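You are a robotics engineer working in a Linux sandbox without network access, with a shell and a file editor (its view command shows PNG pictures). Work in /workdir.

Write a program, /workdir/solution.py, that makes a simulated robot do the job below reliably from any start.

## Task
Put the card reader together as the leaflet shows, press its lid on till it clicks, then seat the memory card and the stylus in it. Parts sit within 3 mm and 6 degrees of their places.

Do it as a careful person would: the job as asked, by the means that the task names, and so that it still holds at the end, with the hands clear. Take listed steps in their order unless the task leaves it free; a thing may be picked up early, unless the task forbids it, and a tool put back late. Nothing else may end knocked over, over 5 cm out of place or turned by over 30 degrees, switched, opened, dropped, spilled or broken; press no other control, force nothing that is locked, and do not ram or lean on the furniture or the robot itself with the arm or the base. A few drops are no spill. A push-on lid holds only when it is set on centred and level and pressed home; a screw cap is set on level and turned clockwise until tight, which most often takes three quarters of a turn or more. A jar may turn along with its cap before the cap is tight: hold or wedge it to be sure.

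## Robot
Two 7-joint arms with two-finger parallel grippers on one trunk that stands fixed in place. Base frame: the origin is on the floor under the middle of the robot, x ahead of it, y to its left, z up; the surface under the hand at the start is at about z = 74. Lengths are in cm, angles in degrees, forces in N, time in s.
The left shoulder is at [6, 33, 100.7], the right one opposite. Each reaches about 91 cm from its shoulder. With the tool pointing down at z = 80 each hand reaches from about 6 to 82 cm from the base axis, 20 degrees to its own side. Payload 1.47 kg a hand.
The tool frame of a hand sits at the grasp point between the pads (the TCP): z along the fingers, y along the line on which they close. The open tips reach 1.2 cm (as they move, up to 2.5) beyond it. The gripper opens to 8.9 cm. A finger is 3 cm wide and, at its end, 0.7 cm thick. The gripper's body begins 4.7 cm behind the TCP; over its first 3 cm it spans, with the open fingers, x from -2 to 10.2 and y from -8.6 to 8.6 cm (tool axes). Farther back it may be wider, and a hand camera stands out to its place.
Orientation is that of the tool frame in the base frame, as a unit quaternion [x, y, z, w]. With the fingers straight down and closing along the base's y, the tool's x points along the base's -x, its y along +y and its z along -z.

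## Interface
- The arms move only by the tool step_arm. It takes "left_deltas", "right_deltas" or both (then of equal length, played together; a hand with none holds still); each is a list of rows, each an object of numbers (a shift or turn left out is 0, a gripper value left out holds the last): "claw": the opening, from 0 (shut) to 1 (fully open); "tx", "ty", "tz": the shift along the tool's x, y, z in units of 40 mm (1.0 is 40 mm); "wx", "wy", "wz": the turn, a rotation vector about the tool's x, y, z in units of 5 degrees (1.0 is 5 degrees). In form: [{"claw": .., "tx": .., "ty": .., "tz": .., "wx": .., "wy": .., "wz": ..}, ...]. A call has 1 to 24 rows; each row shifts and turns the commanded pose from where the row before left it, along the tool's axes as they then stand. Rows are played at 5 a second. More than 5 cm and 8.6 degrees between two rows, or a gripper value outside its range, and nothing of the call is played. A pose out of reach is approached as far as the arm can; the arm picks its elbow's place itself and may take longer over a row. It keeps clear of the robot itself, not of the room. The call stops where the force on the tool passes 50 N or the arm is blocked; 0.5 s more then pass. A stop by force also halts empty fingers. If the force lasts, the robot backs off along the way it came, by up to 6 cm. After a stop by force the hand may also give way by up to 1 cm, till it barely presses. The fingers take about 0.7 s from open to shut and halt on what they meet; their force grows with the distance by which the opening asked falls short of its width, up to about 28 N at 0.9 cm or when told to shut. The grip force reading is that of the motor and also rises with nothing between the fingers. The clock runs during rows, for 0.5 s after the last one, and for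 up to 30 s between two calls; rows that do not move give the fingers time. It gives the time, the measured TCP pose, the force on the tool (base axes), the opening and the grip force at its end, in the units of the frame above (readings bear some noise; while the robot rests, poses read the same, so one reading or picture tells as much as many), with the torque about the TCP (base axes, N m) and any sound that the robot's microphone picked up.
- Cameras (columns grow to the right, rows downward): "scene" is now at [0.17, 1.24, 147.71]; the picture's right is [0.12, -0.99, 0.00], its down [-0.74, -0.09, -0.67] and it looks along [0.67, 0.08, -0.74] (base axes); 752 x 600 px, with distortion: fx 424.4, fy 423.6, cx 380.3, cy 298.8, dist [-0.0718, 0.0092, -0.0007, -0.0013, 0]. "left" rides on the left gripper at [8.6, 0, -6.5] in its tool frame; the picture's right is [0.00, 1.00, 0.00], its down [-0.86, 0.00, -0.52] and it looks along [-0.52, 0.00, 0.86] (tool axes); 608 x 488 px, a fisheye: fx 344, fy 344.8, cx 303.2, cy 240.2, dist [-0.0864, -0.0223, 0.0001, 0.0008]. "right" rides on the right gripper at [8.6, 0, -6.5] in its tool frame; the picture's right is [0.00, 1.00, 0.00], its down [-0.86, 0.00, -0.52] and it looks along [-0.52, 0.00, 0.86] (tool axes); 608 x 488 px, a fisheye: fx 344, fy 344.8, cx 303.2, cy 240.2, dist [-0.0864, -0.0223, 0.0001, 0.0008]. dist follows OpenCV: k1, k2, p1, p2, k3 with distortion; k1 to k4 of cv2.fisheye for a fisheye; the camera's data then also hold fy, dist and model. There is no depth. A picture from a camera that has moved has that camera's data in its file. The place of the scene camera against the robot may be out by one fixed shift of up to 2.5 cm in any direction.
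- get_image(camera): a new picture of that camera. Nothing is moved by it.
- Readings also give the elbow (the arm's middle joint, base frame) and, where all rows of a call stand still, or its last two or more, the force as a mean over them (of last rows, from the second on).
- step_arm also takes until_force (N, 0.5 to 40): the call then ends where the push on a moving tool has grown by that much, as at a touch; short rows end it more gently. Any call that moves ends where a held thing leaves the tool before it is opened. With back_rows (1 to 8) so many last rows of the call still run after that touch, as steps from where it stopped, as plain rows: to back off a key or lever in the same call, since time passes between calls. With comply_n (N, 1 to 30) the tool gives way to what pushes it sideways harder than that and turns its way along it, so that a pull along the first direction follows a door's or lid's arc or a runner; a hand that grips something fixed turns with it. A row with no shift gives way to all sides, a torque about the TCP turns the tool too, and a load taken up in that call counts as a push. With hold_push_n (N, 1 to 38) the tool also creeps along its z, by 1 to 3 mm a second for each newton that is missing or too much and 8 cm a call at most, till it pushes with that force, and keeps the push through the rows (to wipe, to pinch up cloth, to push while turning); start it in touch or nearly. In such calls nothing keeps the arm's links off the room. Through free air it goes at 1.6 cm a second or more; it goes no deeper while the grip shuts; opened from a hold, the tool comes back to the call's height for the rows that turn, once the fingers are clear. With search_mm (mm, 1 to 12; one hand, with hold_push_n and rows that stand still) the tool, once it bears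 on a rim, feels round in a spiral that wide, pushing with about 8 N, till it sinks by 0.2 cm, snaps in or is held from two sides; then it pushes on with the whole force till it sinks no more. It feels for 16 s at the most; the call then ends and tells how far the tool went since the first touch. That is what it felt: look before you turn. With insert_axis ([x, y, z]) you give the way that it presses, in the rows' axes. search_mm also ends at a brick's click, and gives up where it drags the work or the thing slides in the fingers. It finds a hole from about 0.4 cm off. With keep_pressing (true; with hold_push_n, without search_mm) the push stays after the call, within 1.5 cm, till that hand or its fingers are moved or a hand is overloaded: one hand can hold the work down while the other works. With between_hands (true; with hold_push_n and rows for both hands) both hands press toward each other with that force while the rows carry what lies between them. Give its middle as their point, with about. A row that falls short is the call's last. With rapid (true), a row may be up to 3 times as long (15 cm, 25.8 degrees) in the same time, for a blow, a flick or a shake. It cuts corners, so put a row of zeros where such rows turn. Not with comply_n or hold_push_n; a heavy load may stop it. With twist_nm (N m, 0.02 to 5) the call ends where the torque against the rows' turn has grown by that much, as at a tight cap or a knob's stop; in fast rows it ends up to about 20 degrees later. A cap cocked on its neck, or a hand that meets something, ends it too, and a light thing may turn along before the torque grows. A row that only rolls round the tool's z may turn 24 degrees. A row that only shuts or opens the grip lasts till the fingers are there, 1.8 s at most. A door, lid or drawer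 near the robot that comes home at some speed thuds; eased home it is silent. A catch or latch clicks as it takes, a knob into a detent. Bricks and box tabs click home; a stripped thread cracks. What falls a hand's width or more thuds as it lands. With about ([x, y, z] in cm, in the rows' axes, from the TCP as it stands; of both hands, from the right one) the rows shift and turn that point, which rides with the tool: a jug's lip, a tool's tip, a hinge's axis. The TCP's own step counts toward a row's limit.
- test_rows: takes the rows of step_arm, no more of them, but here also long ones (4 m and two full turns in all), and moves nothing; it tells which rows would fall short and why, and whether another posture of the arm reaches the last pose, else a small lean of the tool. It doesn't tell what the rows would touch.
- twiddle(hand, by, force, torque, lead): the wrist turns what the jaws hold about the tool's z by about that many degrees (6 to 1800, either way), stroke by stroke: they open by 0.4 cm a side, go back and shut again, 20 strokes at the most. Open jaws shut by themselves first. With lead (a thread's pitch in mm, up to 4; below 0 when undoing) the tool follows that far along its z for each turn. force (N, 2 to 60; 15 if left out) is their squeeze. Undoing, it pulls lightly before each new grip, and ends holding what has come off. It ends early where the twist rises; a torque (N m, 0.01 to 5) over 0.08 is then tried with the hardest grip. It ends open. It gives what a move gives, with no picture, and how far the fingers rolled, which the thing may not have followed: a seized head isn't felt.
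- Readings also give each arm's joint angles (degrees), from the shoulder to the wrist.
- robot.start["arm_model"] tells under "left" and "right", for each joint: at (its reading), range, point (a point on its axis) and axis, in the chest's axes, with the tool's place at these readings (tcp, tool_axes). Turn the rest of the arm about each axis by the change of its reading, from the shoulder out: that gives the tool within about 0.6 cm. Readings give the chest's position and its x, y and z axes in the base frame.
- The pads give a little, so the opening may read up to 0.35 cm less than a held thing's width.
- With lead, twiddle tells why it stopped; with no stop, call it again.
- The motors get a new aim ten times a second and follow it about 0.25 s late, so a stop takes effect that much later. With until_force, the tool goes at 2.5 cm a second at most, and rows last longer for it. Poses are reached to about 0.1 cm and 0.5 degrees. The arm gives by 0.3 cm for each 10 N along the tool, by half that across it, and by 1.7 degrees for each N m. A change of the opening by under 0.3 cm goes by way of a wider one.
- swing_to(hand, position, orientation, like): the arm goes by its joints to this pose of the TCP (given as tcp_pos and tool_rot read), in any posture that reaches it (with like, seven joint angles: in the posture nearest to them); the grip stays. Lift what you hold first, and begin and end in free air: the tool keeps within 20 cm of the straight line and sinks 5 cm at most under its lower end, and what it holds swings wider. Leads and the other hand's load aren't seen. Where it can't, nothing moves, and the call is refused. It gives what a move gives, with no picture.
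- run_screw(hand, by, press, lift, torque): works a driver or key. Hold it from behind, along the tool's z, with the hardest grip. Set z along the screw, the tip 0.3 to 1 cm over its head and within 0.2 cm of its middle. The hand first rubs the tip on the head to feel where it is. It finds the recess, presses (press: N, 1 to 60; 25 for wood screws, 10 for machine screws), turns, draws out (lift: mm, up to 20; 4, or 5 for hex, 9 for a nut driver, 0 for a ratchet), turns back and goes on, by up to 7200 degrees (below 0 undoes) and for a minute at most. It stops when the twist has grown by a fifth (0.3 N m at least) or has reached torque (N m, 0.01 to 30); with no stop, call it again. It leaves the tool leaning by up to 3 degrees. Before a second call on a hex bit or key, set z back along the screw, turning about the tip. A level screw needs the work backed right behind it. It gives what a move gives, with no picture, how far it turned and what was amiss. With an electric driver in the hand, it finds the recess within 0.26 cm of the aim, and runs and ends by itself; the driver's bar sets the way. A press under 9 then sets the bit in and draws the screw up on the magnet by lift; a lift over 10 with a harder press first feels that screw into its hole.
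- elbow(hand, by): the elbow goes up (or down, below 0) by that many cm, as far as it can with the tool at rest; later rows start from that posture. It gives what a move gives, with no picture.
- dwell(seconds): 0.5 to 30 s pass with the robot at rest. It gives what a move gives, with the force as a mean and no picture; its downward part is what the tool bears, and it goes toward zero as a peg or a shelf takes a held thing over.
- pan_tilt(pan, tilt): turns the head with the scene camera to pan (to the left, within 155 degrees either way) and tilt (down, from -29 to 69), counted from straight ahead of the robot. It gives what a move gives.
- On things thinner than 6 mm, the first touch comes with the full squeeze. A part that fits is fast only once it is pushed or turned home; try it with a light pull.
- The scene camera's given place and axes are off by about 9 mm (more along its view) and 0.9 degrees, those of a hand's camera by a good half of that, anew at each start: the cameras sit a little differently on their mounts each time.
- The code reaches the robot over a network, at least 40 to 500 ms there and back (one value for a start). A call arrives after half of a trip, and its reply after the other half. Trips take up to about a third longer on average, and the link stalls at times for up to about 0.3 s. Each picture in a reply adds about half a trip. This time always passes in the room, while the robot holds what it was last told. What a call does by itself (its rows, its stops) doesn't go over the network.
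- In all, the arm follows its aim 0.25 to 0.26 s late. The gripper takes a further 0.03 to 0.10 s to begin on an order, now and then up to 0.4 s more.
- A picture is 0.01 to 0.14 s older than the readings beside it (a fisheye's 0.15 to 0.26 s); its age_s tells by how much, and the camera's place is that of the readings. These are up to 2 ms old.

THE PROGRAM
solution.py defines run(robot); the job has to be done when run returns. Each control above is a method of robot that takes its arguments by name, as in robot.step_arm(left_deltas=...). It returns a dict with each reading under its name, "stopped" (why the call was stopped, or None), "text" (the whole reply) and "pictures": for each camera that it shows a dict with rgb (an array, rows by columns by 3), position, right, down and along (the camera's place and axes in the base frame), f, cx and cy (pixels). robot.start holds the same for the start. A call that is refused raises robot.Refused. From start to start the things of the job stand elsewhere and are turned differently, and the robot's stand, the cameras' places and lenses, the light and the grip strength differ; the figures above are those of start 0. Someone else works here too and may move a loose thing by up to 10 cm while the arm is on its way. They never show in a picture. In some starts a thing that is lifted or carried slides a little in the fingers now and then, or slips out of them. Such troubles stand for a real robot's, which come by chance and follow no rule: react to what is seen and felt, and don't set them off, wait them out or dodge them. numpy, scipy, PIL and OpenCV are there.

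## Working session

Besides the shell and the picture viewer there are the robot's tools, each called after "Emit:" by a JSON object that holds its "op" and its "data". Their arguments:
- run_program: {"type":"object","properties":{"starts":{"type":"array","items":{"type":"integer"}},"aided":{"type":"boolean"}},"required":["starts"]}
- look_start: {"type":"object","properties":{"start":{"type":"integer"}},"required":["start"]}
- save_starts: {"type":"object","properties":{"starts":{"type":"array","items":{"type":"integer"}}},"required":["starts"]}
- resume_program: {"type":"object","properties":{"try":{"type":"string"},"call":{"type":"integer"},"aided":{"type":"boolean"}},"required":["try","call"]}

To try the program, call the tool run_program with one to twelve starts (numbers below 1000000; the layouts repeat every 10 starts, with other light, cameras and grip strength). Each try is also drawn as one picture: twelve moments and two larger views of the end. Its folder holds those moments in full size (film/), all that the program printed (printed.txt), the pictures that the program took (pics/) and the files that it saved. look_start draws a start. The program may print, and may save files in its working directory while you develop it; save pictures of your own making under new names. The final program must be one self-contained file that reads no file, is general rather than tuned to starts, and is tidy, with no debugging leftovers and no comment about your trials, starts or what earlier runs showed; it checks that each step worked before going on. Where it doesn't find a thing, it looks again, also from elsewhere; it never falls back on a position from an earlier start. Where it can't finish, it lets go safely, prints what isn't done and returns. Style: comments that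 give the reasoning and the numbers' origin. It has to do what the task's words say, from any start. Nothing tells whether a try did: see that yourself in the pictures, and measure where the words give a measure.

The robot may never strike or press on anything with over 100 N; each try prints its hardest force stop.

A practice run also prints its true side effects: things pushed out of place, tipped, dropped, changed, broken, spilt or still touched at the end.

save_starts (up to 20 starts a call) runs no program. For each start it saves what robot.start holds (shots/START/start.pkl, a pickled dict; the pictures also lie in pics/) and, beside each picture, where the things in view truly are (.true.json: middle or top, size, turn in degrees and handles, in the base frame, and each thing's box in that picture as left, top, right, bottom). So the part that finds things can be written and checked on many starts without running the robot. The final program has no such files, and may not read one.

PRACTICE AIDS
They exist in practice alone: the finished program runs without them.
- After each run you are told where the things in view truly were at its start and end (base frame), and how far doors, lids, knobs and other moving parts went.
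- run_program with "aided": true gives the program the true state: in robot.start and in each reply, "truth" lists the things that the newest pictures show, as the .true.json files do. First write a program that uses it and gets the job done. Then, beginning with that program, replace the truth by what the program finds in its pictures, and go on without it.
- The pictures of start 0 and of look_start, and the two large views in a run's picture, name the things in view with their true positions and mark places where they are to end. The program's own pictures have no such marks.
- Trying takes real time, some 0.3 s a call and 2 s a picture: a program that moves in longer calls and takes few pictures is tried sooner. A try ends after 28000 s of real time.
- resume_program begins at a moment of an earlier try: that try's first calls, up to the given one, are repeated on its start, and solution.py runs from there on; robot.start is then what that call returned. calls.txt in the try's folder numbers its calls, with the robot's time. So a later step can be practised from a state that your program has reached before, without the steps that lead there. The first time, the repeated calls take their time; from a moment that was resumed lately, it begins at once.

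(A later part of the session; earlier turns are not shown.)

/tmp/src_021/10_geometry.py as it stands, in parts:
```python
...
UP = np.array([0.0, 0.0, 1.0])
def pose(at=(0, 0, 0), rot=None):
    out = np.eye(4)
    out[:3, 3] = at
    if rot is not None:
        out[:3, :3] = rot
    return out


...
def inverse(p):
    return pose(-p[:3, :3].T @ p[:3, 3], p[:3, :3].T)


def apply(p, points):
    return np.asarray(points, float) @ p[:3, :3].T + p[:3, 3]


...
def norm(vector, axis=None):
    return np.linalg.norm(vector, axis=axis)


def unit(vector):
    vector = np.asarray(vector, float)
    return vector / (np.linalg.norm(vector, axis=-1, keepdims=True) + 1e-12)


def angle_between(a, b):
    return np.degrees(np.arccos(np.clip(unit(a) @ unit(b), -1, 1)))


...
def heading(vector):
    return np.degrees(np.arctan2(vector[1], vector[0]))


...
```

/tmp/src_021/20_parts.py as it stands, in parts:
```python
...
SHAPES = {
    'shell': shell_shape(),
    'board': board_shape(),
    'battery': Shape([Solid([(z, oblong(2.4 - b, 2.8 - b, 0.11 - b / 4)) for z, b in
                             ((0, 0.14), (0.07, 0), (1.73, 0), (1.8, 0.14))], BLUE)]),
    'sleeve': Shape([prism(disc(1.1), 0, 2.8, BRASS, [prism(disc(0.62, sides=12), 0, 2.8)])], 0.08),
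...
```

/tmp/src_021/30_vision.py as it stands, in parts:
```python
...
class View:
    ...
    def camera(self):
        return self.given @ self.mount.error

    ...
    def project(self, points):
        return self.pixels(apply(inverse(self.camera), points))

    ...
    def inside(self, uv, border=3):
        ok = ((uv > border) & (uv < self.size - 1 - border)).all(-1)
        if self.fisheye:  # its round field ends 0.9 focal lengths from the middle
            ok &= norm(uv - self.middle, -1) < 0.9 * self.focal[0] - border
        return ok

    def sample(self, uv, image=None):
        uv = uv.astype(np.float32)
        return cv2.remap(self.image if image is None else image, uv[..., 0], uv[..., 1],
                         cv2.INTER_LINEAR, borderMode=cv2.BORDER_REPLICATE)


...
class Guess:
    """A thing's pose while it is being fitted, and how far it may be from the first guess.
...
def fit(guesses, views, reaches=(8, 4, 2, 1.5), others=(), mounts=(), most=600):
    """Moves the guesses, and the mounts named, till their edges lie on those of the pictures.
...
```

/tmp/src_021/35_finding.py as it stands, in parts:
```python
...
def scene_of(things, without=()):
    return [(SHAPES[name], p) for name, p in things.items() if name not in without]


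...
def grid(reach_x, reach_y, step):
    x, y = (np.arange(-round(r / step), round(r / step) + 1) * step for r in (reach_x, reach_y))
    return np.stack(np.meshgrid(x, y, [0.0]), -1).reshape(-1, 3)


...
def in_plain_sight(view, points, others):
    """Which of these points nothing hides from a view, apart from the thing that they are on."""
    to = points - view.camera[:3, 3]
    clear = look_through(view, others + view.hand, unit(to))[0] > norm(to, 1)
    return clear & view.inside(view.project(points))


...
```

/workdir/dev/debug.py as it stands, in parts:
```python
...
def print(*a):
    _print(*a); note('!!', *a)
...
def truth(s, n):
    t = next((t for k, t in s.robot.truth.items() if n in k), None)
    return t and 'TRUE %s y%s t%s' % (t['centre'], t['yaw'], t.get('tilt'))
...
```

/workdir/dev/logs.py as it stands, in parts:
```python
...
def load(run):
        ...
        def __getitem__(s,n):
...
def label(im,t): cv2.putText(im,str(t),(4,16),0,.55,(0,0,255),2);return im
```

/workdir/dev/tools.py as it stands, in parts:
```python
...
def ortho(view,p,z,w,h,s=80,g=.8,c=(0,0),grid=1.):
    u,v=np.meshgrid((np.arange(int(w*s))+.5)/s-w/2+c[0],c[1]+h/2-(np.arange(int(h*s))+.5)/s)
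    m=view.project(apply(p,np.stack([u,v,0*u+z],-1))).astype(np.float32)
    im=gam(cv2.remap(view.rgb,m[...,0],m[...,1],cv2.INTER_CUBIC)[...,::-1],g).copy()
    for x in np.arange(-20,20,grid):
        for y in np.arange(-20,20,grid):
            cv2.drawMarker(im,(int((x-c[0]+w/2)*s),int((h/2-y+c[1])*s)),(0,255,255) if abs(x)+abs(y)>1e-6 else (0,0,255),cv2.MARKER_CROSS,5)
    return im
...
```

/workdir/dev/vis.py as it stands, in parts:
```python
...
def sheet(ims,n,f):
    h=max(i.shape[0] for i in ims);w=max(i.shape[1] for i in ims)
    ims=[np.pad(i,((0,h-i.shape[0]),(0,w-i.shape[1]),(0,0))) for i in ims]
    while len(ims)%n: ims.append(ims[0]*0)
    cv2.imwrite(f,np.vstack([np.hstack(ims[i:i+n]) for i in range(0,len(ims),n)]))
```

```bash
cd /workdir && cat src/30_vision.py; ls runs | grep -E '^0(1[6-9]|2)' | tr '\n' ' '
```

```text
# ---------------------------------------------------------------------------
# Pictures
# ---------------------------------------------------------------------------
def tones(rgb):
    """Lightness and two colour shares. Shade changes the first alone, and contrasts not at all."""
    r, g, b = np.moveaxis(rgb, -1, 0)
    light = (r + g + b) / 3 + 0.12  # the addend keeps the grain in black from being blown up
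    return np.stack([0.8 * np.log(light), (r - g) / light, ((r + g) / 2 - b) / light], -1)


class Mount:
    """How a camera really sits, against the place and axes that its pictures give."""

    def __init__(self, error=np.eye(4), shift=1.1, turn=1.2):
        # Before any picture, it may be out by twice what the robot's description says.
        self.error = error.copy()
        self.certainty = np.diag(1 / np.repeat([shift, np.radians(turn)], 3) ** 2)


class View:
    """One picture with its camera. Colours are taken as shares of the table's."""

    def __init__(self, picture, mount, hand=()):
        self.mount, self.hand = mount, list(hand)
        axes = np.array([picture['right'], picture['down'], picture['along']]).T
        self.given = pose(picture['position'], Rotation.from_matrix(axes).as_matrix())
        self.focal = np.array([picture['f'], picture.get('fy', picture['f'])])
        self.middle = np.array([picture['cx'], picture['cy']])
        self.dist, self.fisheye = picture['dist'], picture['model'] == 'fisheye'
        self.rgb = picture['rgb']
        self.size = np.array(self.rgb.shape[1::-1])
        h, w = self.rgb.shape[:2]
        table = np.median(self.rgb[h // 12:h * 5 // 8:3, w // 6:w * 5 // 6:3], axis=(0, 1))
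        self.show(self.rgb / np.maximum(table, 20))

    def show(self, image):
        self.image = image.astype(np.float32)
        self.tones = tones(cv2.GaussianBlur(self.image, (0, 0), 0.7))

    @property
    def camera(self):
        return self.given @ self.mount.error

    def pixels(self, q):
        """Pixels of points in the camera's frame."""
        k = self.dist
        r = np.hypot(q[..., 0], q[..., 1]) + 1e-9
        if self.fisheye:
            a = np.minimum(np.arctan2(r, q[..., 2]), 1.35)  # the polynomial folds back beyond
            a2 = a * a
            scale = a * (1 + a2 * (k[0] + a2 * (k[1] + a2 * (k[2] + a2 * k[3])))) / r
        else:
            z = np.maximum(q[..., 2], r / 1.6)
            a2 = (r / z) ** 2
            scale = (1 + a2 * (k[0] + a2 * k[1])) / z
        return q[..., :2] * scale[..., None] * self.focal + self.middle

    def project(self, points):
        return self.pixels(apply(inverse(self.camera), points))

    def rays(self, uv):
        """Unit rays through pixels, in the base frame."""
        flat = (np.asarray(uv, float) - self.middle) / self.focal
        a = np.linspace(0, 1.2 if self.fisheye else 1.0, 600)
        along = self.pixels(np.stack([np.sin(a), 0 * a, np.cos(a)], 1))[:, 0]
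        a = np.interp(norm(flat, -1), (along - self.middle[0]) / self.focal[0], a)[..., None]
        return np.concatenate([unit(flat) * np.sin(a), np.cos(a)], -1) @ self.camera[:3, :3].T

    def on_level(self, uv, z):
        rays, eye = self.rays(uv), self.camera[:3, 3]
        return eye + rays * ((z - eye[2]) / np.minimum(rays[..., 2:], -0.05))

    def inside(self, uv, border=3):
        ok = ((uv > border) & (uv < self.size - 1 - border)).all(-1)
        if self.fisheye:  # its round field ends 0.9 focal lengths from the middle
            ok &= norm(uv - self.middle, -1) < 0.9 * self.focal[0] - border
        return ok

    def sample(self, uv, image=None):
        uv = uv.astype(np.float32)
        return cv2.remap(self.image if image is None else image, uv[..., 0], uv[..., 1],
                         cv2.INTER_LINEAR, borderMode=cv2.BORDER_REPLICATE)


def look_through(view, scene, rays):
    """Depth, expected colour and index of the (shape, pose) in the scene that each ray meets."""
    eye = view.camera[:3, 3]
    depth, which = np.full(len(rays), np.inf), np.full(len(rays), -1)
    colour = np.ones((len(rays), 3))
    for index, (shape, p) in enumerate(scene):
        to = apply(p, shape.centre) - eye
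        near = np.flatnonzero(to @ to - (rays @ to) ** 2 < shape.radius ** 2)
        if len(near):
            d, n, c = shape.cast(apply(inverse(p), eye), rays[near] @ p[:3, :3])
            first = d < depth[near]
            # Light comes from above: upright faces show 0.6 of a top's brightness.
            shade = 0.6 + 0.4 * np.maximum(n[first] @ p[2, :3], -0.3)
            near = near[first]
            depth[near], which[near], colour[near] = d[first], index, c[first] * shade[:, None]
    return depth, np.maximum(colour, 0.17), which  # with stray light, nothing looks darker


class Outline:
    """The edge points of a shape that a view should show, with the contrast across them."""

    def __init__(self, view, shape, p, others=(), most=600):
        eye = apply(inverse(p), view.camera[:3, 3])
        facing = np.einsum('nij,nj->ni', shape.faces, eye - shape.points) > 0
        rim = facing[:, 0] != facing[:, 1]
        keep = np.flatnonzero(np.where(shape.hollow, shape.crease,
                                       rim | shape.crease & facing[:, 0]))
        keep = keep[::1 + len(keep) // (2 * most)]
        world = apply(p, shape.points[keep])
        uv = view.project(world)
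        along = view.project(world + 0.02 * shape.tangents[keep] @ p[:3, :3].T) - uv
        across = unit(along[:, ::-1] * [1, -1])
        rays = view.rays(np.concatenate([uv - 0.9 * across, uv + 0.9 * across, uv]))
        depth, colour, which = look_through(view, [(shape, p)] + list(others) + view.hand, rays)
        n = len(keep)
        distance = norm(world - view.camera[:3, 3], 1)
        seen = (depth[2 * n:] > distance - 0.06) & view.inside(uv)
        seen &= (which[:n] == 0) | (which[n:2 * n] == 0)
        seen &= np.abs(depth[:2 * n].reshape(2, n) - distance).min(0) < 0.04 * distance
        # A finger may lie behind an edge, but where it covers a part its model is too rough.
        seen &= ((which <= len(others)) | (depth > np.tile(distance, 3))).reshape(3, n).all(0)
        contrast = tones(colour[n:2 * n]) - tones(colour[:n])
        # A colour that is not a number stands for bare metal, which may be light or dark.
        seen &= ~(norm(contrast, 1) < 0.09)
        seen &= ~np.isnan(colour[:2 * n, 0]).reshape(2, n).all(0) | shape.crease[keep]
        # Where the colours differ, they tell more than lightness, which shadows can reverse.
        coloured = norm(contrast[:, 1:], 1) > 0.25
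        contrast[coloured, 0] *= 0.3
        self.view, self.index = view, keep[seen]
        self.points, self.across = shape.points[self.index], across[seen]
        self.metal = np.isnan(contrast[seen, 0])
        self.expected = np.where(self.metal, 0.45, norm(contrast[seen], 1))
        self.direction = unit(np.nan_to_num(contrast[seen]))

    def response(self, step):
        """How much of the change in tone across each edge point (last axis but one) is as expected."""
        return np.where(self.metal, norm(step, -1), (step * self.direction).sum(-1))

    def match(self, p, reach):
        """Looks across each edge point for the picture's edge: offsets in pixels and weights."""
        if not len(self.points):
            return np.zeros(0), np.zeros(0)
        steps = np.arange(-np.ceil(2 * reach) - 5, np.ceil(2 * reach) + 6) / 2
        uv = self.view.project(apply(p, self.points))
        line = uv + steps[:, None, None] * self.across
        along = self.across[:, ::-1] * [1, -1]
        profile = sum(self.view.sample(line + k * along) for k in (-1, 0, 1)) / 3
        tone, rise, steps = tones(profile), profile[4:] - profile[:-4], steps[2:-2]
        response = self.response(tone[4:] - tone[:-4])
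        # Grain gives steps of up to about 0.025; a real edge shows at least 0.3 of the expected one.
        grain = 0.025 / (profile[2:-2].mean(-1) + 0.12)
        strength = np.clip((response - grain) / (0.06 + 0.3 * self.expected), 0, 1)
        strength[1:-1] *= (response[1:-1] >= response[:-2]) & (response[1:-1] > response[2:])
        merit = strength * (response + 0.3) * np.exp(-0.5 * (steps[:, None] / reach) ** 2)
        best, each = merit[2:-2].argmax(0) + 2, np.arange(len(uv))
        # Tones draw an edge toward its dark side, so its exact place is taken from plain colours.
        around = (rise[best + np.arange(-2, 3)[:, None], each] * rise[best, each]).sum(-1)
        peak = around[1:-1].argmax(0)
        a, b, c = (around[peak + k, each] for k in range(3))
        shift = peak - 1 + np.clip(0.5 * (a - c) / np.minimum(a - 2 * b + c, -1e-6), -1, 1)
        strength = strength[best, each]
        return np.where(strength > 0, steps[best] + shift / 2, 0), strength * self.view.inside(uv)


def nudged(p, step, about):
    """A pose after a small shift and turn (radians) about a point."""
    turn = spin(np.degrees(step[3:]))
    return pose(about + turn @ (p[:3, 3] - about) + step[:3], turn @ p[:3, :3])


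class Guess:
    """A thing's pose while it is being fitted, and how far it may be from the first guess.

    slack: shifts (cm) and turns (degrees) along the axes of frame (default: the base's).
    """

    def __init__(self, shape, p, slack, frame=None):
        self.shape, self.pose = shape, p.copy()
        frame = np.kron(np.eye(2), np.eye(3) if frame is None else frame)
        spread = np.r_[slack[:3], np.radians(slack[3:])]
        self.certainty = frame @ np.diag(1 / spread ** 2) @ frame.T
        self.moved = np.zeros(6)
        self.agreement, self.in_sight = 0.0, 0

    @property
    def centre(self):
        return apply(self.pose, self.shape.centre)


def fit(guesses, views, reaches=(8, 4, 2, 1.5), others=(), mounts=(), most=600):
    """Moves the guesses, and the mounts named, till their edges lie on those of the pictures.

    Gauss-Newton on the distances across the edges, with a search that narrows from
    round to round. Leaves in each guess the share of its edge points that were found,
    and returns how certain all the unknowns are (the inverse of their covariance).
    """
    mounts = list(mounts)
    size = 6 * (len(guesses) + len(mounts))
    moved = [g.moved for g in guesses] + [np.zeros(6) for _ in mounts]
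    for reach in reaches:
        outlines = [(i, Outline(v, g.shape, g.pose, most=most, others=list(others) + [
            (h.shape, h.pose) for h in guesses if h is not g]))
            for i, g in enumerate(guesses) for v in views
            if v.inside(v.project(apply(g.pose, g.shape.points[::10]))).any()]
        for _ in range(3):
            normal, pull = np.zeros((size, size)), np.zeros(size)
            for k, item in enumerate(guesses + mounts):
                normal[6 * k:6 * k + 6, 6 * k:6 * k + 6] = item.certainty
                pull[6 * k:6 * k + 6] = -item.certainty @ moved[k]
            tally = np.zeros((len(guesses), 2))
            for i, outline in outlines:
                view, guess = outline.view, guesses[i]
                offset, weight = outline.match(guess.pose, reach)
                if not len(offset):
                    continue
                tally[i] += (np.minimum(2 * weight, 1) * (np.abs(offset) < 1)).sum(), len(offset)
                # Errors along one edge go together, so a point counts as 2 pixels of noise.
                weight = weight / (1 + (offset / (0.35 * reach)) ** 2) / max(2.0, reach) ** 2
                world = apply(guess.pose, outline.points)
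                q = apply(inverse(view.camera), world)
                uv = view.pixels(q)
                slope = np.stack([((view.pixels(q + 1e-4 * e) - uv) * outline.across).sum(1)
                                  for e in np.eye(3)], 1) / 1e-4
                in_base = slope @ view.camera[:3, :3].T
                rows = np.c_[in_base, np.cross(world - guess.centre, in_base)]
                columns = np.arange(6) + 6 * i
                if view.mount in mounts:
                    rows = np.c_[rows, -slope, -np.cross(q, slope)]
                    first = 6 * (len(guesses) + mounts.index(view.mount))
                    columns = np.r_[columns, np.arange(6) + first]
                normal[np.ix_(columns, columns)] += rows.T @ (rows * weight[:, None])
                pull[columns] += rows.T @ (weight * offset)
            steps = np.linalg.solve(normal, pull).reshape(-1, 6)
            for total, step in zip(moved, steps):
                total += step
            for guess, step in zip(guesses, steps):
                guess.pose = nudged(guess.pose, step, guess.centre)
            for mount, step in zip(mounts, steps[len(guesses):]):
                mount.error = mount.error @ pose(step[:3], spin(np.degrees(step[3:])))
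    for guess, (found, expected) in zip(guesses, tally):
        guess.agreement, guess.in_sight = found / max(expected, 1), expected
    return normal
016_start11 016_start12 016_start13 016_start16 016_start18 016_start7 018_start7 019_start0 019_start7 020_start17 020_start30 020_start32 020_start35 020_start36 020_start38 021_start60 021_start61 021_start62 021_start63 021_start64 021_start65 021_start66 021_start67 021_start68 021_start69 
```

```bash
cd /workdir && cat > dev/t49.py <<'EOF'
from logs import *
ims=[]
for run in sys.argv[1:]:
    V,C=load(run);keys=sorted(V)
    n=keys[-2:]
    for k in n:
        v=V[k]
        p=v.things['stylus']
        g=Guess(SHAPES['stylus'],p,[.3,.3,.3,4,4,6]);fit([g],[v],(6,4,2,1.5),scene_of(v.things,['stylus']))
        p=g.pose
        eye=apply(inverse(p),v.camera[:3,3])-[0,0,6.9]
        if unit(eye)[2]<.6: continue
        t=v.truth.get('stylus',{})
        im=ortho(v,p,6.9,3.6,2.8,s=90,g=.5)
        ims.append(label(im,'%s %d y%.0f T%s f%.2f'%(run[-2:],k,heading(p[:3,0]),t.get('yaw'),unit(eye)[2])))
sheet(ims[:20],4,'/tmp/a.png')
EOF
OMP_NUM_THREADS=1 python dev/t49.py 021_start6{0,1,2,3,4,5,6,7,8,9}
```

```text
(no output)
```

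View /tmp/a.png

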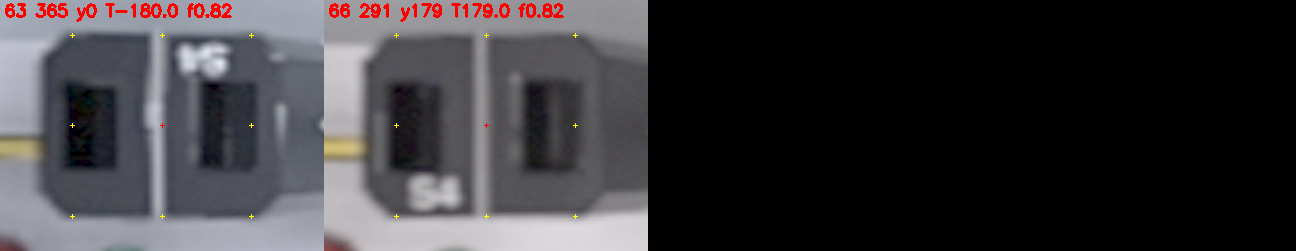

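```bash
cd /workdir && cat > dev/t50.py <<'EOF'
from logs import *
ims=[]
def score(p,view,others):
    patch=grid(0.36,0.2,0.04)+[0.52,0.72,6.9]
    to=view.camera[:3,3]-apply(p,[0,0,6.9]);facing=unit(to)@p[:3,2]
    out=[]
    for s in ((-1,-1,1),(1,1,1),(-1,1,1),(1,-1,1)):
        face=apply(p,patch*s)
        see=in_plain_sight(view,face[::8],others).mean()
        light=view.sample(view.project(face)[None]).mean(-1)
        out.append((see,np.percentile(light,85),np.median(light),np.percentile(light,15)))
    return facing,norm(to),np.array(out)
for run in sys.argv[1:]:
    V,C=load(run);keys=sorted(V)
    for k in keys:
        e=dict.__getitem__(V,k)
        if isinstance(e,View): continue
        things,ld=e[2],e[3]
        if 'stylus' not in things: continue
        p=e[1]['tool']@ld[1] if ld and ld[0]=='stylus' else things['stylus']
        eye=e[1]['given'][:3,3]-apply(p,[0,0,6.9])
        if norm(eye)>28 or unit(eye)@p[:3,2]<.3: continue
        v=V[k]
        if not v.inside(v.project(apply(p,[0,0,6.9])),10): continue
        oth=scene_of(v.things,['stylus'])
        g=Guess(SHAPES['stylus'],p,[.3,.3,.3,4,4,6]);fit([g],[v],(6,4,2,1.5),oth)
        if g.agreement<.4: continue
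        f,d,o=score(g.pose,v,oth)
        t=v.truth.get('stylus',{})
        print(run[-2:],k,'y%.0f T%s t%.0f f%.2f d%.0f a%.2f'%(heading(g.pose[:3,0]),t.get('yaw'),angle_between(g.pose[:3,2],UP),f,d,g.agreement),'see',o[:,0].round(1),'p85',o[:,1].round(2),'p15',o[:,3].round(2))
        ims.append(label(ortho(v,g.pose,6.9,3.6,2.8,s=55,g=.5),'%s %d f%.2f'%(run[-2:],k,f)))
sheet(ims[:56],8,'/tmp/a.png')
EOF
OMP_NUM_THREADS=1 python dev/t50.py 021_start6{0,1,2,3,4,5,6,7,8,9} 020_start38 016_start13
```

```text
60 25 y-13 T-13.0 t78 f0.82 d16 a0.81 see [1. 1. 1. 1.] p85 [0.54 0.16 0.15 0.14] p15 [0.14 0.14 0.14 0.13]
60 27 y-13 T-13.0 t78 f0.53 d14 a0.66 see [1. 1. 1. 1.] p85 [0.54 0.24 0.26 0.22] p15 [0.18 0.21 0.2  0.19]
60 29 y-13 T-13.0 t78 f0.57 d13 a0.69 see [1. 1. 1. 1.] p85 [0.58 0.24 0.26 0.21] p15 [0.18 0.2  0.19 0.19]
60 36 y122 T122.0 t90 f0.71 d9 a0.72 see [1. 1. 1. 1.] p85 [0.56 0.18 0.18 0.18] p15 [0.15 0.18 0.17 0.17]
60 41 y121 T121.0 t89 f0.55 d12 a0.83 see [1. 1. 1. 1.] p85 [0.35 0.2  0.18 0.12] p15 [0.09 0.18 0.17 0.09]
60 61 y120 T121.0 t89 f0.84 d24 a0.84 see [1. 1. 1. 1.] p85 [0.25 0.16 0.15 0.09] p15 [0.09 0.14 0.14 0.06]
60 112 y121 T121.0 t89 f0.47 d21 a0.80 see [1. 1. 1. 1.] p85 [0.23 0.27 0.22 0.15] p15 [0.09 0.22 0.19 0.1 ]
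60 114 y122 T121.0 t89 f0.70 d21 a0.83 see [1. 1. 1. 1.] p85 [0.27 0.17 0.17 0.09] p15 [0.09 0.15 0.16 0.06]
60 116 y120 T121.0 t90 f0.50 d18 a0.74 see [1. 1. 1. 1.] p85 [0.29 0.23 0.22 0.13] p15 [0.11 0.18 0.19 0.1 ]
60 140 y121 T121.0 t89 f0.85 d25 a0.85 see [1. 1. 1. 1.] p85 [0.25 0.15 0.15 0.08] p15 [0.09 0.14 0.14 0.06]
60 142 y122 T121.0 t90 f0.81 d26 a0.74 see [1. 1. 1. 1.] p85 [0.31 0.18 0.18 0.1 ] p15 [0.12 0.16 0.17 0.08]
60 217 y122 T121.0 t89 f0.53 d19 a0.81 see [1. 1. 1. 1.] p85 [0.25 0.22 0.19 0.11] p15 [0.07 0.17 0.16 0.09]
60 223 y121 T121.0 t90 f0.79 d26 a0.87 see [1. 1. 1. 1.] p85 [0.31 0.19 0.18 0.11] p15 [0.11 0.17 0.17 0.08]
60 268 y0 T0.0 t1 f0.41 d24 a0.75 see [1. 1. 1. 1.] p85 [0.93 0.32 0.36 0.35] p15 [0.54 0.19 0.24 0.27]
61 89 y-31 T-30.0 t91 f0.48 d25 a0.80 see [1. 1. 1. 1.] p85 [0.4  0.36 0.29 0.21] p15 [0.23 0.25 0.26 0.16]
61 94 y-30 T-30.0 t90 f0.42 d27 a0.77 see [1. 1. 1. 1.] p85 [0.32 0.27 0.31 0.17] p15 [0.2  0.22 0.23 0.12]
61 98 y-30 T-30.0 t90 f0.38 d23 a0.75 see [1. 1. 1. 1.] p85 [0.32 0.26 0.28 0.2 ] p15 [0.18 0.22 0.23 0.11]
61 110 y-30 T-30.0 t90 f0.37 d25 a0.76 see [1. 1. 1. 1.] p85 [0.31 0.22 0.26 0.19] p15 [0.19 0.17 0.2  0.1 ]
61 122 y-30 T-30.0 t90 f0.42 d24 a0.88 see [1. 1. 1. 1.] p85 [0.32 0.24 0.28 0.16] p15 [0.18 0.2  0.22 0.09]
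61 165 y-30 T-30.0 t89 f0.79 d25 a0.85 see [1. 1. 1. 1.] p85 [0.35 0.22 0.22 0.13] p15 [0.13 0.2  0.19 0.1 ]
61 207 y-29 T-30.0 t91 f0.66 d25 a1.00 see [0. 0. 0. 0.] p85 [0.26 0.15 0.17 0.06] p15 [0.06 0.14 0.15 0.04]
61 267 y-30 T-30.0 t89 f0.35 d22 a0.86 see [1. 1. 1. 1.] p85 [0.39 0.33 0.38 0.22] p15 [0.24 0.29 0.32 0.14]
61 275 y-30 T-30.0 t90 f0.43 d27 a0.83 see [1. 1. 1. 1.] p85 [0.34 0.28 0.29 0.18] p15 [0.2  0.23 0.23 0.12]
61 280 y-30 T-30.0 t89 f0.30 d18 a0.76 see [1. 1. 1. 1.] p85 [0.42 0.35 0.35 0.39] p15 [0.24 0.26 0.25 0.21]
61 305 y-0 T0.0 t0 f0.40 d25 a0.79 see [1. 1. 1. 1.] p85 [0.92 0.29 0.36 0.29] p15 [0.43 0.18 0.23 0.24]
62 55 y-31 T-31.0 t90 f0.87 d20 a0.87 see [1. 1. 1. 1.] p85 [0.41 0.18 0.19 0.12] p15 [0.15 0.16 0.17 0.09]
62 60 y-31 T-31.0 t90 f0.81 d21 a0.84 see [1. 1. 1. 1.] p85 [0.39 0.17 0.18 0.12] p15 [0.15 0.16 0.16 0.09]
62 104 y-31 T-31.0 t90 f0.30 d19 a0.84 see [1. 1. 1. 1.] p85 [0.49 0.42 0.44 0.32] p15 [0.36 0.36 0.4  0.2 ]
62 128 y-31 T-31.0 t90 f0.31 d21 a0.65 see [1. 1. 1. 1.] p85 [0.37 0.26 0.26 0.27] p15 [0.24 0.21 0.21 0.13]
62 198 y-32 T-31.0 t90 f0.79 d20 a0.92 see [0.3 0.  0.3 0. ] p85 [0.43 0.12 0.41 0.1 ] p15 [0.17 0.06 0.07 0.07]
62 222 y-31 T-31.0 t90 f0.64 d18 a0.76 see [1.  0.8 0.  1. ] p85 [0.34 0.18 0.19 0.1 ] p15 [0.11 0.16 0.16 0.07]
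62 229 y-31 T-31.0 t90 f0.61 d26 a1.00 see [0. 0. 0. 0.] p85 [0.36 0.23 0.25 0.15] p15 [0.19 0.21 0.21 0.09]
62 265 y-32 T-31.0 t90 f0.76 d23 a0.78 see [1. 1. 1. 1.] p85 [0.34 0.19 0.19 0.15] p15 [0.14 0.17 0.17 0.09]
62 289 y-31 T-31.0 t90 f0.35 d18 a0.74 see [1. 1. 1. 1.] p85 [0.4  0.31 0.31 0.25] p15 [0.21 0.25 0.25 0.14]
62 294 y-31 T-31.0 t90 f0.29 d18 a0.81 see [1. 1. 1. 1.] p85 [0.34 0.31 0.35 0.33] p15 [0.18 0.25 0.26 0.18]
62 314 y0 T0.0 t1 f0.40 d24 a0.77 see [1. 1. 1. 1.] p85 [0.87 0.37 0.38 0.3 ] p15 [0.49 0.22 0.24 0.24]
63 61 y166 T-13.0 t0 f0.63 d22 a0.76 see [1. 1. 1. 1.] p85 [0.44 1.43 0.51 0.44] p15 [0.4  0.56 0.41 0.38]
63 111 y166 T-13.0 t0 f0.77 d17 a0.69 see [1. 1. 1. 1.] p85 [0.25 1.01 0.23 0.24] p15 [0.23 0.2  0.21 0.22]
63 115 y167 T-13.0 t0 f0.76 d18 a0.85 see [1. 1. 1. 1.] p85 [0.31 1.1  0.32 0.29] p15 [0.28 0.31 0.3  0.27]
63 118 y167 T-13.0 t0 f0.72 d13 a0.81 see [1. 1. 1. 1.] p85 [0.22 1.07 0.22 0.22] p15 [0.2  0.21 0.2  0.2 ]
63 199 y165 T-13.0 t0 f0.41 d23 a0.84 see [1. 1. 1. 1.] p85 [0.8  1.62 0.83 0.66] p15 [0.6  0.72 0.61 0.59]
63 201 y166 T-13.0 t0 f0.49 d19 a0.99 see [0. 0. 0. 0.] p85 [0.72 1.98 0.73 0.66] p15 [0.59 0.81 0.63 0.55]
63 214 y166 T-13.0 t0 f0.77 d17 a0.79 see [1. 1. 1. 1.] p85 [0.27 1.06 0.25 0.26] p15 [0.25 0.22 0.22 0.24]
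63 218 y167 T-13.0 t0 f0.71 d19 a0.85 see [1. 1. 1. 1.] p85 [0.33 1.12 0.36 0.31] p15 [0.28 0.4  0.3  0.27]
63 220 y166 T-13.0 t0 f0.35 d20 a0.90 see [0. 0. 0. 0.] p85 [0.39 1.03 0.43 0.32] p15 [0.29 0.3  0.27 0.28]
63 224 y168 T-13.0 t0 f0.43 d17 a0.82 see [1. 1. 1. 1.] p85 [0.4  1.12 0.34 0.34] p15 [0.34 0.3  0.3  0.32]
63 280 y167 T-13.0 t1 f0.61 d15 a0.76 see [1. 1. 1. 1.] p85 [0.3  1.17 0.34 0.27] p15 [0.27 0.25 0.27 0.25]
63 282 y167 T-13.0 t0 f0.89 d10 a0.70 see [1. 1. 1. 1.] p85 [0.22 1.27 0.26 0.21] p15 [0.21 0.22 0.21 0.19]
63 312 y167 T-13.0 t0 f0.34 d22 a0.88 see [1. 1. 1. 1.] p85 [0.51 1.05 0.45 0.54] p15 [0.34 0.52 0.4  0.33]
63 316 y167 T-13.0 t1 f0.48 d25 a0.73 see [0. 0. 0. 0.] p85 [0.25 0.99 0.37 0.3 ] p15 [0.22 0.42 0.23 0.26]
63 318 y166 T-13.0 t1 f0.52 d20 a0.74 see [0. 0. 0. 0.] p85 [0.22 0.21 0.22 0.21] p15 [0.03 0.21 0.21 0.12]
63 320 y167 T-13.0 t0 f0.53 d19 a0.71 see [1. 1. 1. 1.] p85 [0.17 0.74 0.22 0.18] p15 [0.14 0.23 0.18 0.13]
63 330 y165 T-13.0 t1 f0.37 d24 a0.81 see [1. 1. 1. 1.] p85 [0.54 1.05 0.48 0.52] p15 [0.35 0.48 0.41 0.33]
63 338 y165 T-13.0 t1 f0.36 d24 a0.82 see [1. 1. 1. 1.] p85 [0.51 1.01 0.48 0.51] p15 [0.33 0.48 0.4  0.32]
63 342 y167 T-13.0 t0 f0.63 d19 a0.86 see [1. 1. 1. 1.] p85 [0.38 1.16 0.33 0.33] p15 [0.31 0.3  0.3  0.31]
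63 344 y167 T-13.0 t0 f0.75 d16 a0.89 see [1. 1. 1. 1.] p85 [0.38 1.23 0.37 0.38] p15 [0.35 0.34 0.34 0.36]
63 346 y167 T-13.0 t0 f0.81 d15 a0.71 see [1. 1. 1. 1.] p85 [0.22 0.57 0.21 0.19] p15 [0.19 0.15 0.17 0.16]
63 356 y0 T-180.0 t2 f0.67 d12 a0.51 see [1. 1. 1. 1.] p85 [0.05 0.31 0.07 0.06] p15 [0.03 0.04 0.02 0.04]
63 365 y0 T-180.0 t1 f0.82 d15 a0.69 see [1. 1. 1. 1.] p85 [0.14 0.85 0.15 0.16] p15 [0.13 0.16 0.13 0.14]
64 63 y-30 T-30.0 t90 f0.54 d24 a0.77 see [1. 1. 1. 1.] p85 [0.41 0.17 0.18 0.17] p15 [0.13 0.15 0.15 0.09]
64 200 y-29 T-30.0 t90 f0.48 d19 a0.78 see [1. 1. 1. 1.] p85 [0.41 0.26 0.29 0.2 ] p15 [0.22 0.23 0.25 0.17]
64 205 y-29 TNone t90 f0.46 d20 a0.88 see [1. 1. 1. 1.] p85 [0.36 0.24 0.29 0.18] p15 [0.21 0.23 0.25 0.15]
64 349 y-29 T-30.0 t90 f0.33 d23 a0.78 see [1. 1. 1. 1.] p85 [0.33 0.32 0.33 0.23] p15 [0.24 0.28 0.29 0.15]
64 383 y0 T-1.0 t0 f0.39 d24 a0.84 see [1. 1. 1. 1.] p85 [0.91 0.35 0.35 0.3 ] p15 [0.45 0.18 0.18 0.27]
65 26 y146 T146.0 t78 f0.53 d15 a0.71 see [1. 1. 1. 1.] p85 [0.47 0.21 0.21 0.18] p15 [0.15 0.19 0.18 0.16]
65 28 y146 T146.0 t78 f0.58 d14 a0.64 see [1. 1. 1. 1.] p85 [0.51 0.2  0.2  0.16] p15 [0.13 0.16 0.17 0.13]
65 34 y150 T150.0 t90 f0.72 d9 a0.79 see [1. 1. 1. 1.] p85 [0.56 0.2  0.21 0.2 ] p15 [0.18 0.19 0.2  0.18]
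65 39 y150 T150.0 t89 f0.56 d13 a0.88 see [1. 1. 1. 1.] p85 [0.39 0.23 0.22 0.15] p15 [0.13 0.2  0.2  0.12]
65 54 y150 T150.0 t90 f0.89 d23 a0.91 see [1. 1. 1. 1.] p85 [0.39 0.21 0.21 0.14] p15 [0.16 0.19 0.2  0.11]
65 59 y151 T150.0 t89 f0.86 d24 a0.89 see [1. 1. 1. 1.] p85 [0.37 0.2  0.21 0.13] p15 [0.15 0.19 0.2  0.11]
65 74 y150 T150.0 t89 f0.81 d18 a0.87 see [1. 1. 1. 1.] p85 [0.4  0.21 0.21 0.14] p15 [0.12 0.2  0.19 0.1 ]
65 81 y151 T150.0 t89 f0.89 d24 a0.93 see [1. 1. 1. 1.] p85 [0.35 0.2  0.2  0.13] p15 [0.14 0.19 0.19 0.09]
65 97 y150 T150.0 t90 f0.76 d20 a0.91 see [1.  0.  0.1 1. ] p85 [0.42 0.2  0.2  0.14] p15 [0.13 0.18 0.19 0.11]
65 104 y151 T150.0 t89 f0.83 d27 a0.82 see [1.  0.9 1.  1. ] p85 [0.43 0.21 0.21 0.14] p15 [0.15 0.2  0.2  0.11]
65 156 y151 T150.0 t90 f0.76 d28 a0.80 see [1. 1. 1. 1.] p85 [0.4  0.22 0.24 0.14] p15 [0.16 0.2  0.2  0.11]
65 180 y150 T150.0 t89 f0.65 d19 a0.85 see [1. 1. 1. 1.] p85 [0.36 0.21 0.22 0.16] p15 [0.16 0.2  0.2  0.13]
65 198 y147 T150.0 t90 f0.80 d19 a0.79 see [1. 1. 1. 1.] p85 [0.44 0.24 0.24 0.16] p15 [0.14 0.23 0.22 0.11]
65 214 y151 T150.0 t89 f0.81 d26 a0.91 see [1. 1. 1. 1.] p85 [0.39 0.21 0.21 0.13] p15 [0.13 0.2  0.2  0.11]
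65 230 y150 T150.0 t90 f0.94 d27 a0.96 see [1. 1. 1. 1.] p85 [0.39 0.23 0.23 0.16] p15 [0.17 0.2  0.21 0.12]
65 238 y151 T150.0 t90 f0.85 d26 a0.90 see [1. 1. 1. 1.] p85 [0.33 0.19 0.19 0.12] p15 [0.14 0.18 0.18 0.1 ]
65 243 y150 T150.0 t90 f0.28 d18 a0.85 see [1. 1. 1. 1.] p85 [0.45 0.35 0.35 0.37] p15 [0.18 0.31 0.29 0.16]
65 266 y0 T1.0 t0 f0.38 d25 a0.87 see [1. 1. 1. 1.] p85 [0.89 0.34 0.38 0.35] p15 [0.56 0.2  0.21 0.28]
66 63 y-80 T-81.0 t89 f0.51 d26 a0.68 see [1. 1. 1. 1.] p85 [0.49 0.3  0.28 0.21] p15 [0.23 0.25 0.24 0.15]
66 80 y-81 T-81.0 t90 f0.68 d21 a0.79 see [1. 1. 1. 1.] p85 [0.42 0.19 0.18 0.1 ] p15 [0.12 0.17 0.16 0.08]
66 87 y-81 T-81.0 t90 f0.68 d21 a0.79 see [1. 1. 1. 1.] p85 [0.47 0.22 0.23 0.12] p15 [0.16 0.2  0.19 0.1 ]
66 142 y-81 T-81.0 t90 f0.81 d24 a0.93 see [0. 1. 0. 1.] p85 [0.29 0.18 0.28 0.17] p15 [0.28 0.14 0.27 0.1 ]
66 272 y-61 T-62.0 t1 f0.42 d28 a0.87 see [1. 1. 1. 1.] p85 [0.76 0.3  0.31 0.24] p15 [0.41 0.18 0.2  0.18]
66 276 y-62 T-62.0 t0 f0.64 d19 a0.81 see [1. 1. 1. 1.] p85 [0.91 0.28 0.22 0.25] p15 [0.42 0.2  0.19 0.22]
66 279 y-61 T-62.0 t0 f0.76 d16 a0.77 see [1. 1. 1. 1.] p85 [0.9  0.2  0.19 0.17] p15 [0.26 0.16 0.16 0.15]
66 281 y-62 T-62.0 t1 f0.81 d15 a0.67 see [1. 1. 1. 1.] p85 [1.07 0.31 0.28 0.76] p15 [0.51 0.25 0.24 0.56]
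66 291 y179 T179.0 t1 f0.82 d14 a0.69 see [1. 1. 1. 1.] p85 [0.96 0.25 0.23 0.23] p15 [0.25 0.22 0.21 0.21]
66 292 y179 T179.0 t0 f0.35 d28 a0.90 see [1. 1. 1. 1.] p85 [0.8  0.3  0.29 0.4 ] p15 [0.37 0.25 0.25 0.17]
67 241 y-60 T-60.0 t89 f0.33 d17 a0.89 see [1. 1. 1. 1.] p85 [0.31 0.28 0.38 0.24] p15 [0.17 0.22 0.23 0.13]
67 269 y-0 T-1.0 t1 f0.40 d25 a0.85 see [1. 1. 1. 1.] p85 [0.81 0.3  0.3  0.28] p15 [0.46 0.19 0.19 0.24]
68 114 y-165 T-166.0 t77 f0.93 d25 a0.83 see [1. 1. 1. 1.] p85 [0.66 0.18 0.19 0.16] p15 [0.16 0.16 0.17 0.14]
68 139 y-168 T-166.0 t78 f0.41 d22 a0.71 see [1. 1. 1. 1.] p85 [0.58 0.25 0.24 0.29] p15 [0.3  0.23 0.21 0.25]
68 141 y-165 T-166.0 t77 f0.61 d17 a0.73 see [1. 1. 1. 1.] p85 [0.66 0.24 0.25 0.23] p15 [0.21 0.23 0.23 0.18]
68 167 y-164 T-166.0 t77 f0.34 d19 a0.54 see [1. 1. 1. 1.] p85 [0.39 0.19 0.16 0.11] p15 [0.1  0.14 0.11 0.08]
68 326 y3 T3.0 t0 f0.36 d19 a0.84 see [1. 1. 1. 1.] p85 [1.01 0.38 0.43 0.31] p15 [0.51 0.25 0.26 0.27]
69 84 y-60 T-60.0 t90 f0.67 d24 a0.88 see [1. 1. 1. 1.] p85 [0.36 0.18 0.18 0.09] p15 [0.1  0.16 0.16 0.05]
69 185 y-59 T-60.0 t90 f0.58 d26 a0.78 see [1.  1.  0.9 1. ] p85 [0.33 0.2  0.24 0.11] p15 [0.12 0.18 0.18 0.07]
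69 302 y0 T1.0 t1 f0.37 d26 a0.73 see [1. 1. 1. 1.] p85 [0.9  0.43 0.44 0.36] p15 [0.59 0.22 0.2  0.26]
38 63 y-165 T-166.0 t77 f0.75 d25 a0.71 see [1. 1. 1. 1.] p85 [0.52 0.19 0.19 0.17] p15 [0.22 0.18 0.18 0.15]
38 66 y-164 T-166.0 t78 f0.54 d27 a0.67 see [1. 1. 1. 1.] p85 [0.55 0.26 0.3  0.23] p15 [0.31 0.24 0.25 0.22]
38 68 y-165 T-166.0 t76 f0.36 d20 a0.69 see [1. 1. 1. 1.] p85 [0.55 0.38 0.43 0.3 ] p15 [0.33 0.33 0.35 0.21]
38 71 y-166 T-166.0 t77 f0.75 d16 a0.69 see [1. 1. 1. 1.] p85 [0.5  0.17 0.19 0.12] p15 [0.14 0.16 0.18 0.1 ]
38 136 y-164 T-166.0 t77 f0.58 d23 a0.62 see [1. 1. 1. 1.] p85 [0.54 0.24 0.26 0.2 ] p15 [0.25 0.23 0.21 0.18]
38 138 y-166 T-166.0 t77 f0.81 d24 a0.59 see [1. 1. 1. 1.] p85 [0.65 0.23 0.24 0.21] p15 [0.26 0.22 0.22 0.19]
38 140 y-165 T-166.0 t77 f0.71 d20 a0.71 see [1. 1. 1. 1.] p85 [0.62 0.22 0.23 0.2 ] p15 [0.23 0.21 0.21 0.17]
38 163 y-166 T-166.0 t78 f0.60 d15 a0.55 see [1. 1. 0. 1.] p85 [0.59 0.17 0.22 0.15] p15 [0.18 0.15 0.01 0.12]
38 198 y-166 T-166.0 t77 f0.31 d21 a0.53 see [1. 1. 1. 1.] p85 [0.39 0.18 0.24 0.17] p15 [0.16 0.14 0.16 0.09]
38 303 y-165 T-166.0 t77 f0.49 d19 a0.61 see [1. 1. 1. 1.] p85 [0.46 0.18 0.23 0.13] p15 [0.17 0.14 0.17 0.09]
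38 305 y-165 T-166.0 t77 f0.43 d20 a0.71 see [0. 0. 0. 0.] p85 [0.26 0.26 0.26 0.26] p15 [0.19 0.17 0.24 0.26]
38 335 y-165 T-166.0 t78 f0.39 d27 a0.68 see [1. 0. 0. 1.] p85 [0.56 0.38 0.44 0.33] p15 [0.41 0.32 0.32 0.29]
38 408 y-166 T-166.0 t77 f0.63 d16 a0.67 see [1. 1. 1. 1.] p85 [0.5  0.17 0.23 0.1 ] p15 [0.13 0.15 0.18 0.08]
38 410 y-166 T-166.0 t77 f0.43 d20 a0.70 see [1. 1. 1. 1.] p85 [0.48 0.18 0.24 0.17] p15 [0.2  0.15 0.15 0.12]
38 412 y-165 T-166.0 t77 f0.48 d17 a0.64 see [1. 1. 1. 1.] p85 [0.57 0.19 0.24 0.15] p15 [0.21 0.16 0.2  0.13]
38 450 y-95 T-96.0 t89 f0.32 d13 a0.65 see [1. 1. 1. 1.] p85 [0.27 0.25 0.21 0.19] p15 [0.12 0.18 0.14 0.11]
38 470 y-96 T-96.0 t88 f0.26 d18 a0.78 see [1. 1. 1. 1.] p85 [0.33 0.53 0.3  0.24] p15 [0.19 0.25 0.24 0.15]
38 493 y-0 T-1.0 t1 f0.38 d24 a0.86 see [1. 1. 1. 1.] p85 [0.92 0.36 0.42 0.34] p15 [0.51 0.2  0.28 0.29]
38 497 y-1 T-1.0 t2 f0.39 d21 a0.71 see [1. 1. 1. 1.] p85 [0.94 0.43 0.4  0.41] p15 [0.5  0.38 0.36 0.38]
38 499 y0 T-1.0 t1 f0.57 d17 a0.63 see [0.6 0.  0.6 0. ] p85 [0.94 0.46 0.25 0.26] p15 [0.26 0.15 0.24 0.24]
38 501 y-2 T-1.0 t1 f0.57 d16 a0.61 see [1. 1. 1. 1.] p85 [0.82 0.3  0.28 0.29] p15 [0.23 0.28 0.25 0.26]
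38 510 y-5 T-4.0 t1 f0.32 d23 a0.67 see [1. 1. 1. 1.] p85 [0.69 0.18 0.17 0.17] p15 [0.25 0.14 0.11 0.13]
38 517 y-3 T-4.0 t0 f0.55 d16 a0.79 see [1. 1. 1. 1.] p85 [0.79 0.31 0.28 0.3 ] p15 [0.27 0.29 0.26 0.28]
38 518 y-4 T-4.0 t1 f0.33 d23 a0.86 see [1. 1. 1. 1.] p85 [0.82 0.44 0.42 0.29] p15 [0.35 0.19 0.23 0.25]
13 91 y-13 T-13.0 t0 f0.79 d16 a0.64 see [1. 1. 1. 1.] p85 [0.99 0.24 0.22 0.21] p15 [0.18 0.21 0.21 0.19]
13 142 y-12 T-13.0 t0 f0.32 d24 a0.92 see [1. 1. 1. 1.] p85 [1.01 0.46 0.48 0.32] p15 [0.44 0.25 0.29 0.25]
13 149 y-12 T-13.0 t0 f0.33 d24 a0.91 see [1. 1. 1. 1.] p85 [0.87 0.4  0.44 0.31] p15 [0.37 0.22 0.25 0.24]
13 208 y-13 T-13.0 t0 f0.34 d23 a0.96 see [0. 0. 0. 0.] p85 [1.03 0.15 0.21 0.65] p15 [0.36 0.11 0.2  0.56]
13 210 y-15 T-13.0 t0 f0.35 d22 a0.86 see [1. 1. 1. 1.] p85 [1.15 0.65 0.59 0.63] p15 [0.6  0.59 0.54 0.57]
13 212 y-13 T-13.0 t0 f0.41 d18 a0.97 see [0. 0. 0. 0.] p85 [1.19 0.55 0.51 0.57] p15 [0.57 0.5  0.42 0.51]
13 234 y-13 T-13.0 t0 f0.49 d14 a0.77 see [1. 1. 1. 1.] p85 [1.29 0.4  0.35 0.43] p15 [0.4  0.35 0.32 0.33]
13 236 y-13 T-13.0 t0 f0.82 d8 a0.84 see [1. 1. 1. 1.] p85 [1.28 0.21 0.22 0.23] p15 [0.22 0.19 0.19 0.21]
13 259 y-13 T-13.0 t0 f0.49 d14 a0.80 see [1.  1.  1.  0.1] p85 [1.36 0.68 0.41 0.7 ] p15 [0.51 0.41 0.34 0.33]
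13 261 y-13 T-13.0 t0 f0.79 d9 a0.74 see [1. 1. 1. 1.] p85 [1.27 0.3  0.21 0.28] p15 [0.21 0.22 0.19 0.22]
13 295 y-13 T-13.0 t0 f0.44 d24 a0.78 see [1. 1. 1. 1.] p85 [1.02 0.26 0.22 0.38] p15 [0.4  0.23 0.2  0.25]
13 297 y-13 T-13.0 t0 f0.44 d19 a0.92 see [0. 0. 0. 0.] p85 [0.24 0.35 0.26 0.21] p15 [0.07 0.3  0.12 0.1 ]
13 299 y-13 T-13.0 t0 f0.48 d18 a0.76 see [1. 1. 1. 1.] p85 [0.94 0.27 0.24 0.33] p15 [0.3  0.24 0.17 0.27]
13 314 y-13 T-13.0 t0 f0.62 d21 a0.79 see [1. 1. 1. 1.] p85 [0.95 0.27 0.24 0.26] p15 [0.29 0.24 0.23 0.2 ]
13 320 y-13 T-13.0 t0 f0.75 d17 a0.73 see [1. 1. 1. 1.] p85 [1.09 0.28 0.28 0.27] p15 [0.24 0.26 0.25 0.26]
13 322 y-12 T-13.0 t0 f0.70 d10 a0.76 see [1. 1. 1. 1.] p85 [1.1  0.36 0.19 0.3 ] p15 [0.18 0.24 0.17 0.2 ]
13 345 y-14 T-13.0 t0 f0.76 d17 a0.79 see [1. 1. 1. 1.] p85 [1.02 0.29 0.28 0.28] p15 [0.24 0.26 0.26 0.25]
13 355 y-13 T-13.0 t0 f0.54 d20 a0.84 see [1. 1. 1. 1.] p85 [1.   0.33 0.33 0.32] p15 [0.4  0.31 0.3  0.3 ]
13 469 y-13 T-13.0 t0 f0.66 d19 a0.77 see [1. 1. 1. 1.] p85 [1.02 0.29 0.29 0.28] p15 [0.3  0.26 0.27 0.27]
13 506 y-13 T-13.0 t0 f0.39 d22 a0.86 see [1.  0.9 1.  1. ] p85 [1.24 0.41 0.39 0.48] p15 [0.49 0.34 0.34 0.31]
13 514 y-13 T-13.0 t0 f0.39 d22 a0.86 see [1.  0.9 1.  1. ] p85 [1.15 0.38 0.37 0.44] p15 [0.47 0.32 0.32 0.29]
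13 517 y-13 T-13.0 t0 f0.99 d13 a0.80 see [1. 1. 1. 1.] p85 [1.14 1.19 0.68 0.4 ] p15 [0.29 0.87 0.44 0.33]
13 519 y-12 T-13.0 t0 f0.77 d16 a0.92 see [1. 1. 1. 1.] p85 [1.59 0.7  0.84 1.48] p15 [1.29 0.54 0.68 1.12]
13 521 y-13 T-13.0 t0 f0.84 d15 a0.82 see [1. 1. 1. 1.] p85 [1.04 0.72 0.77 0.4 ] p15 [0.25 0.53 0.61 0.25]
13 529 y-1 T1.0 t0 f0.71 d11 a0.53 see [1. 1. 1. 1.] p85 [0.55 0.02 0.02 0.06] p15 [0.07 0.01 0.01 0.05]
13 537 y1 T1.0 t0 f0.83 d14 a0.80 see [1. 1. 1. 1.] p85 [0.91 0.23 0.21 0.31] p15 [0.15 0.21 0.19 0.16]
```

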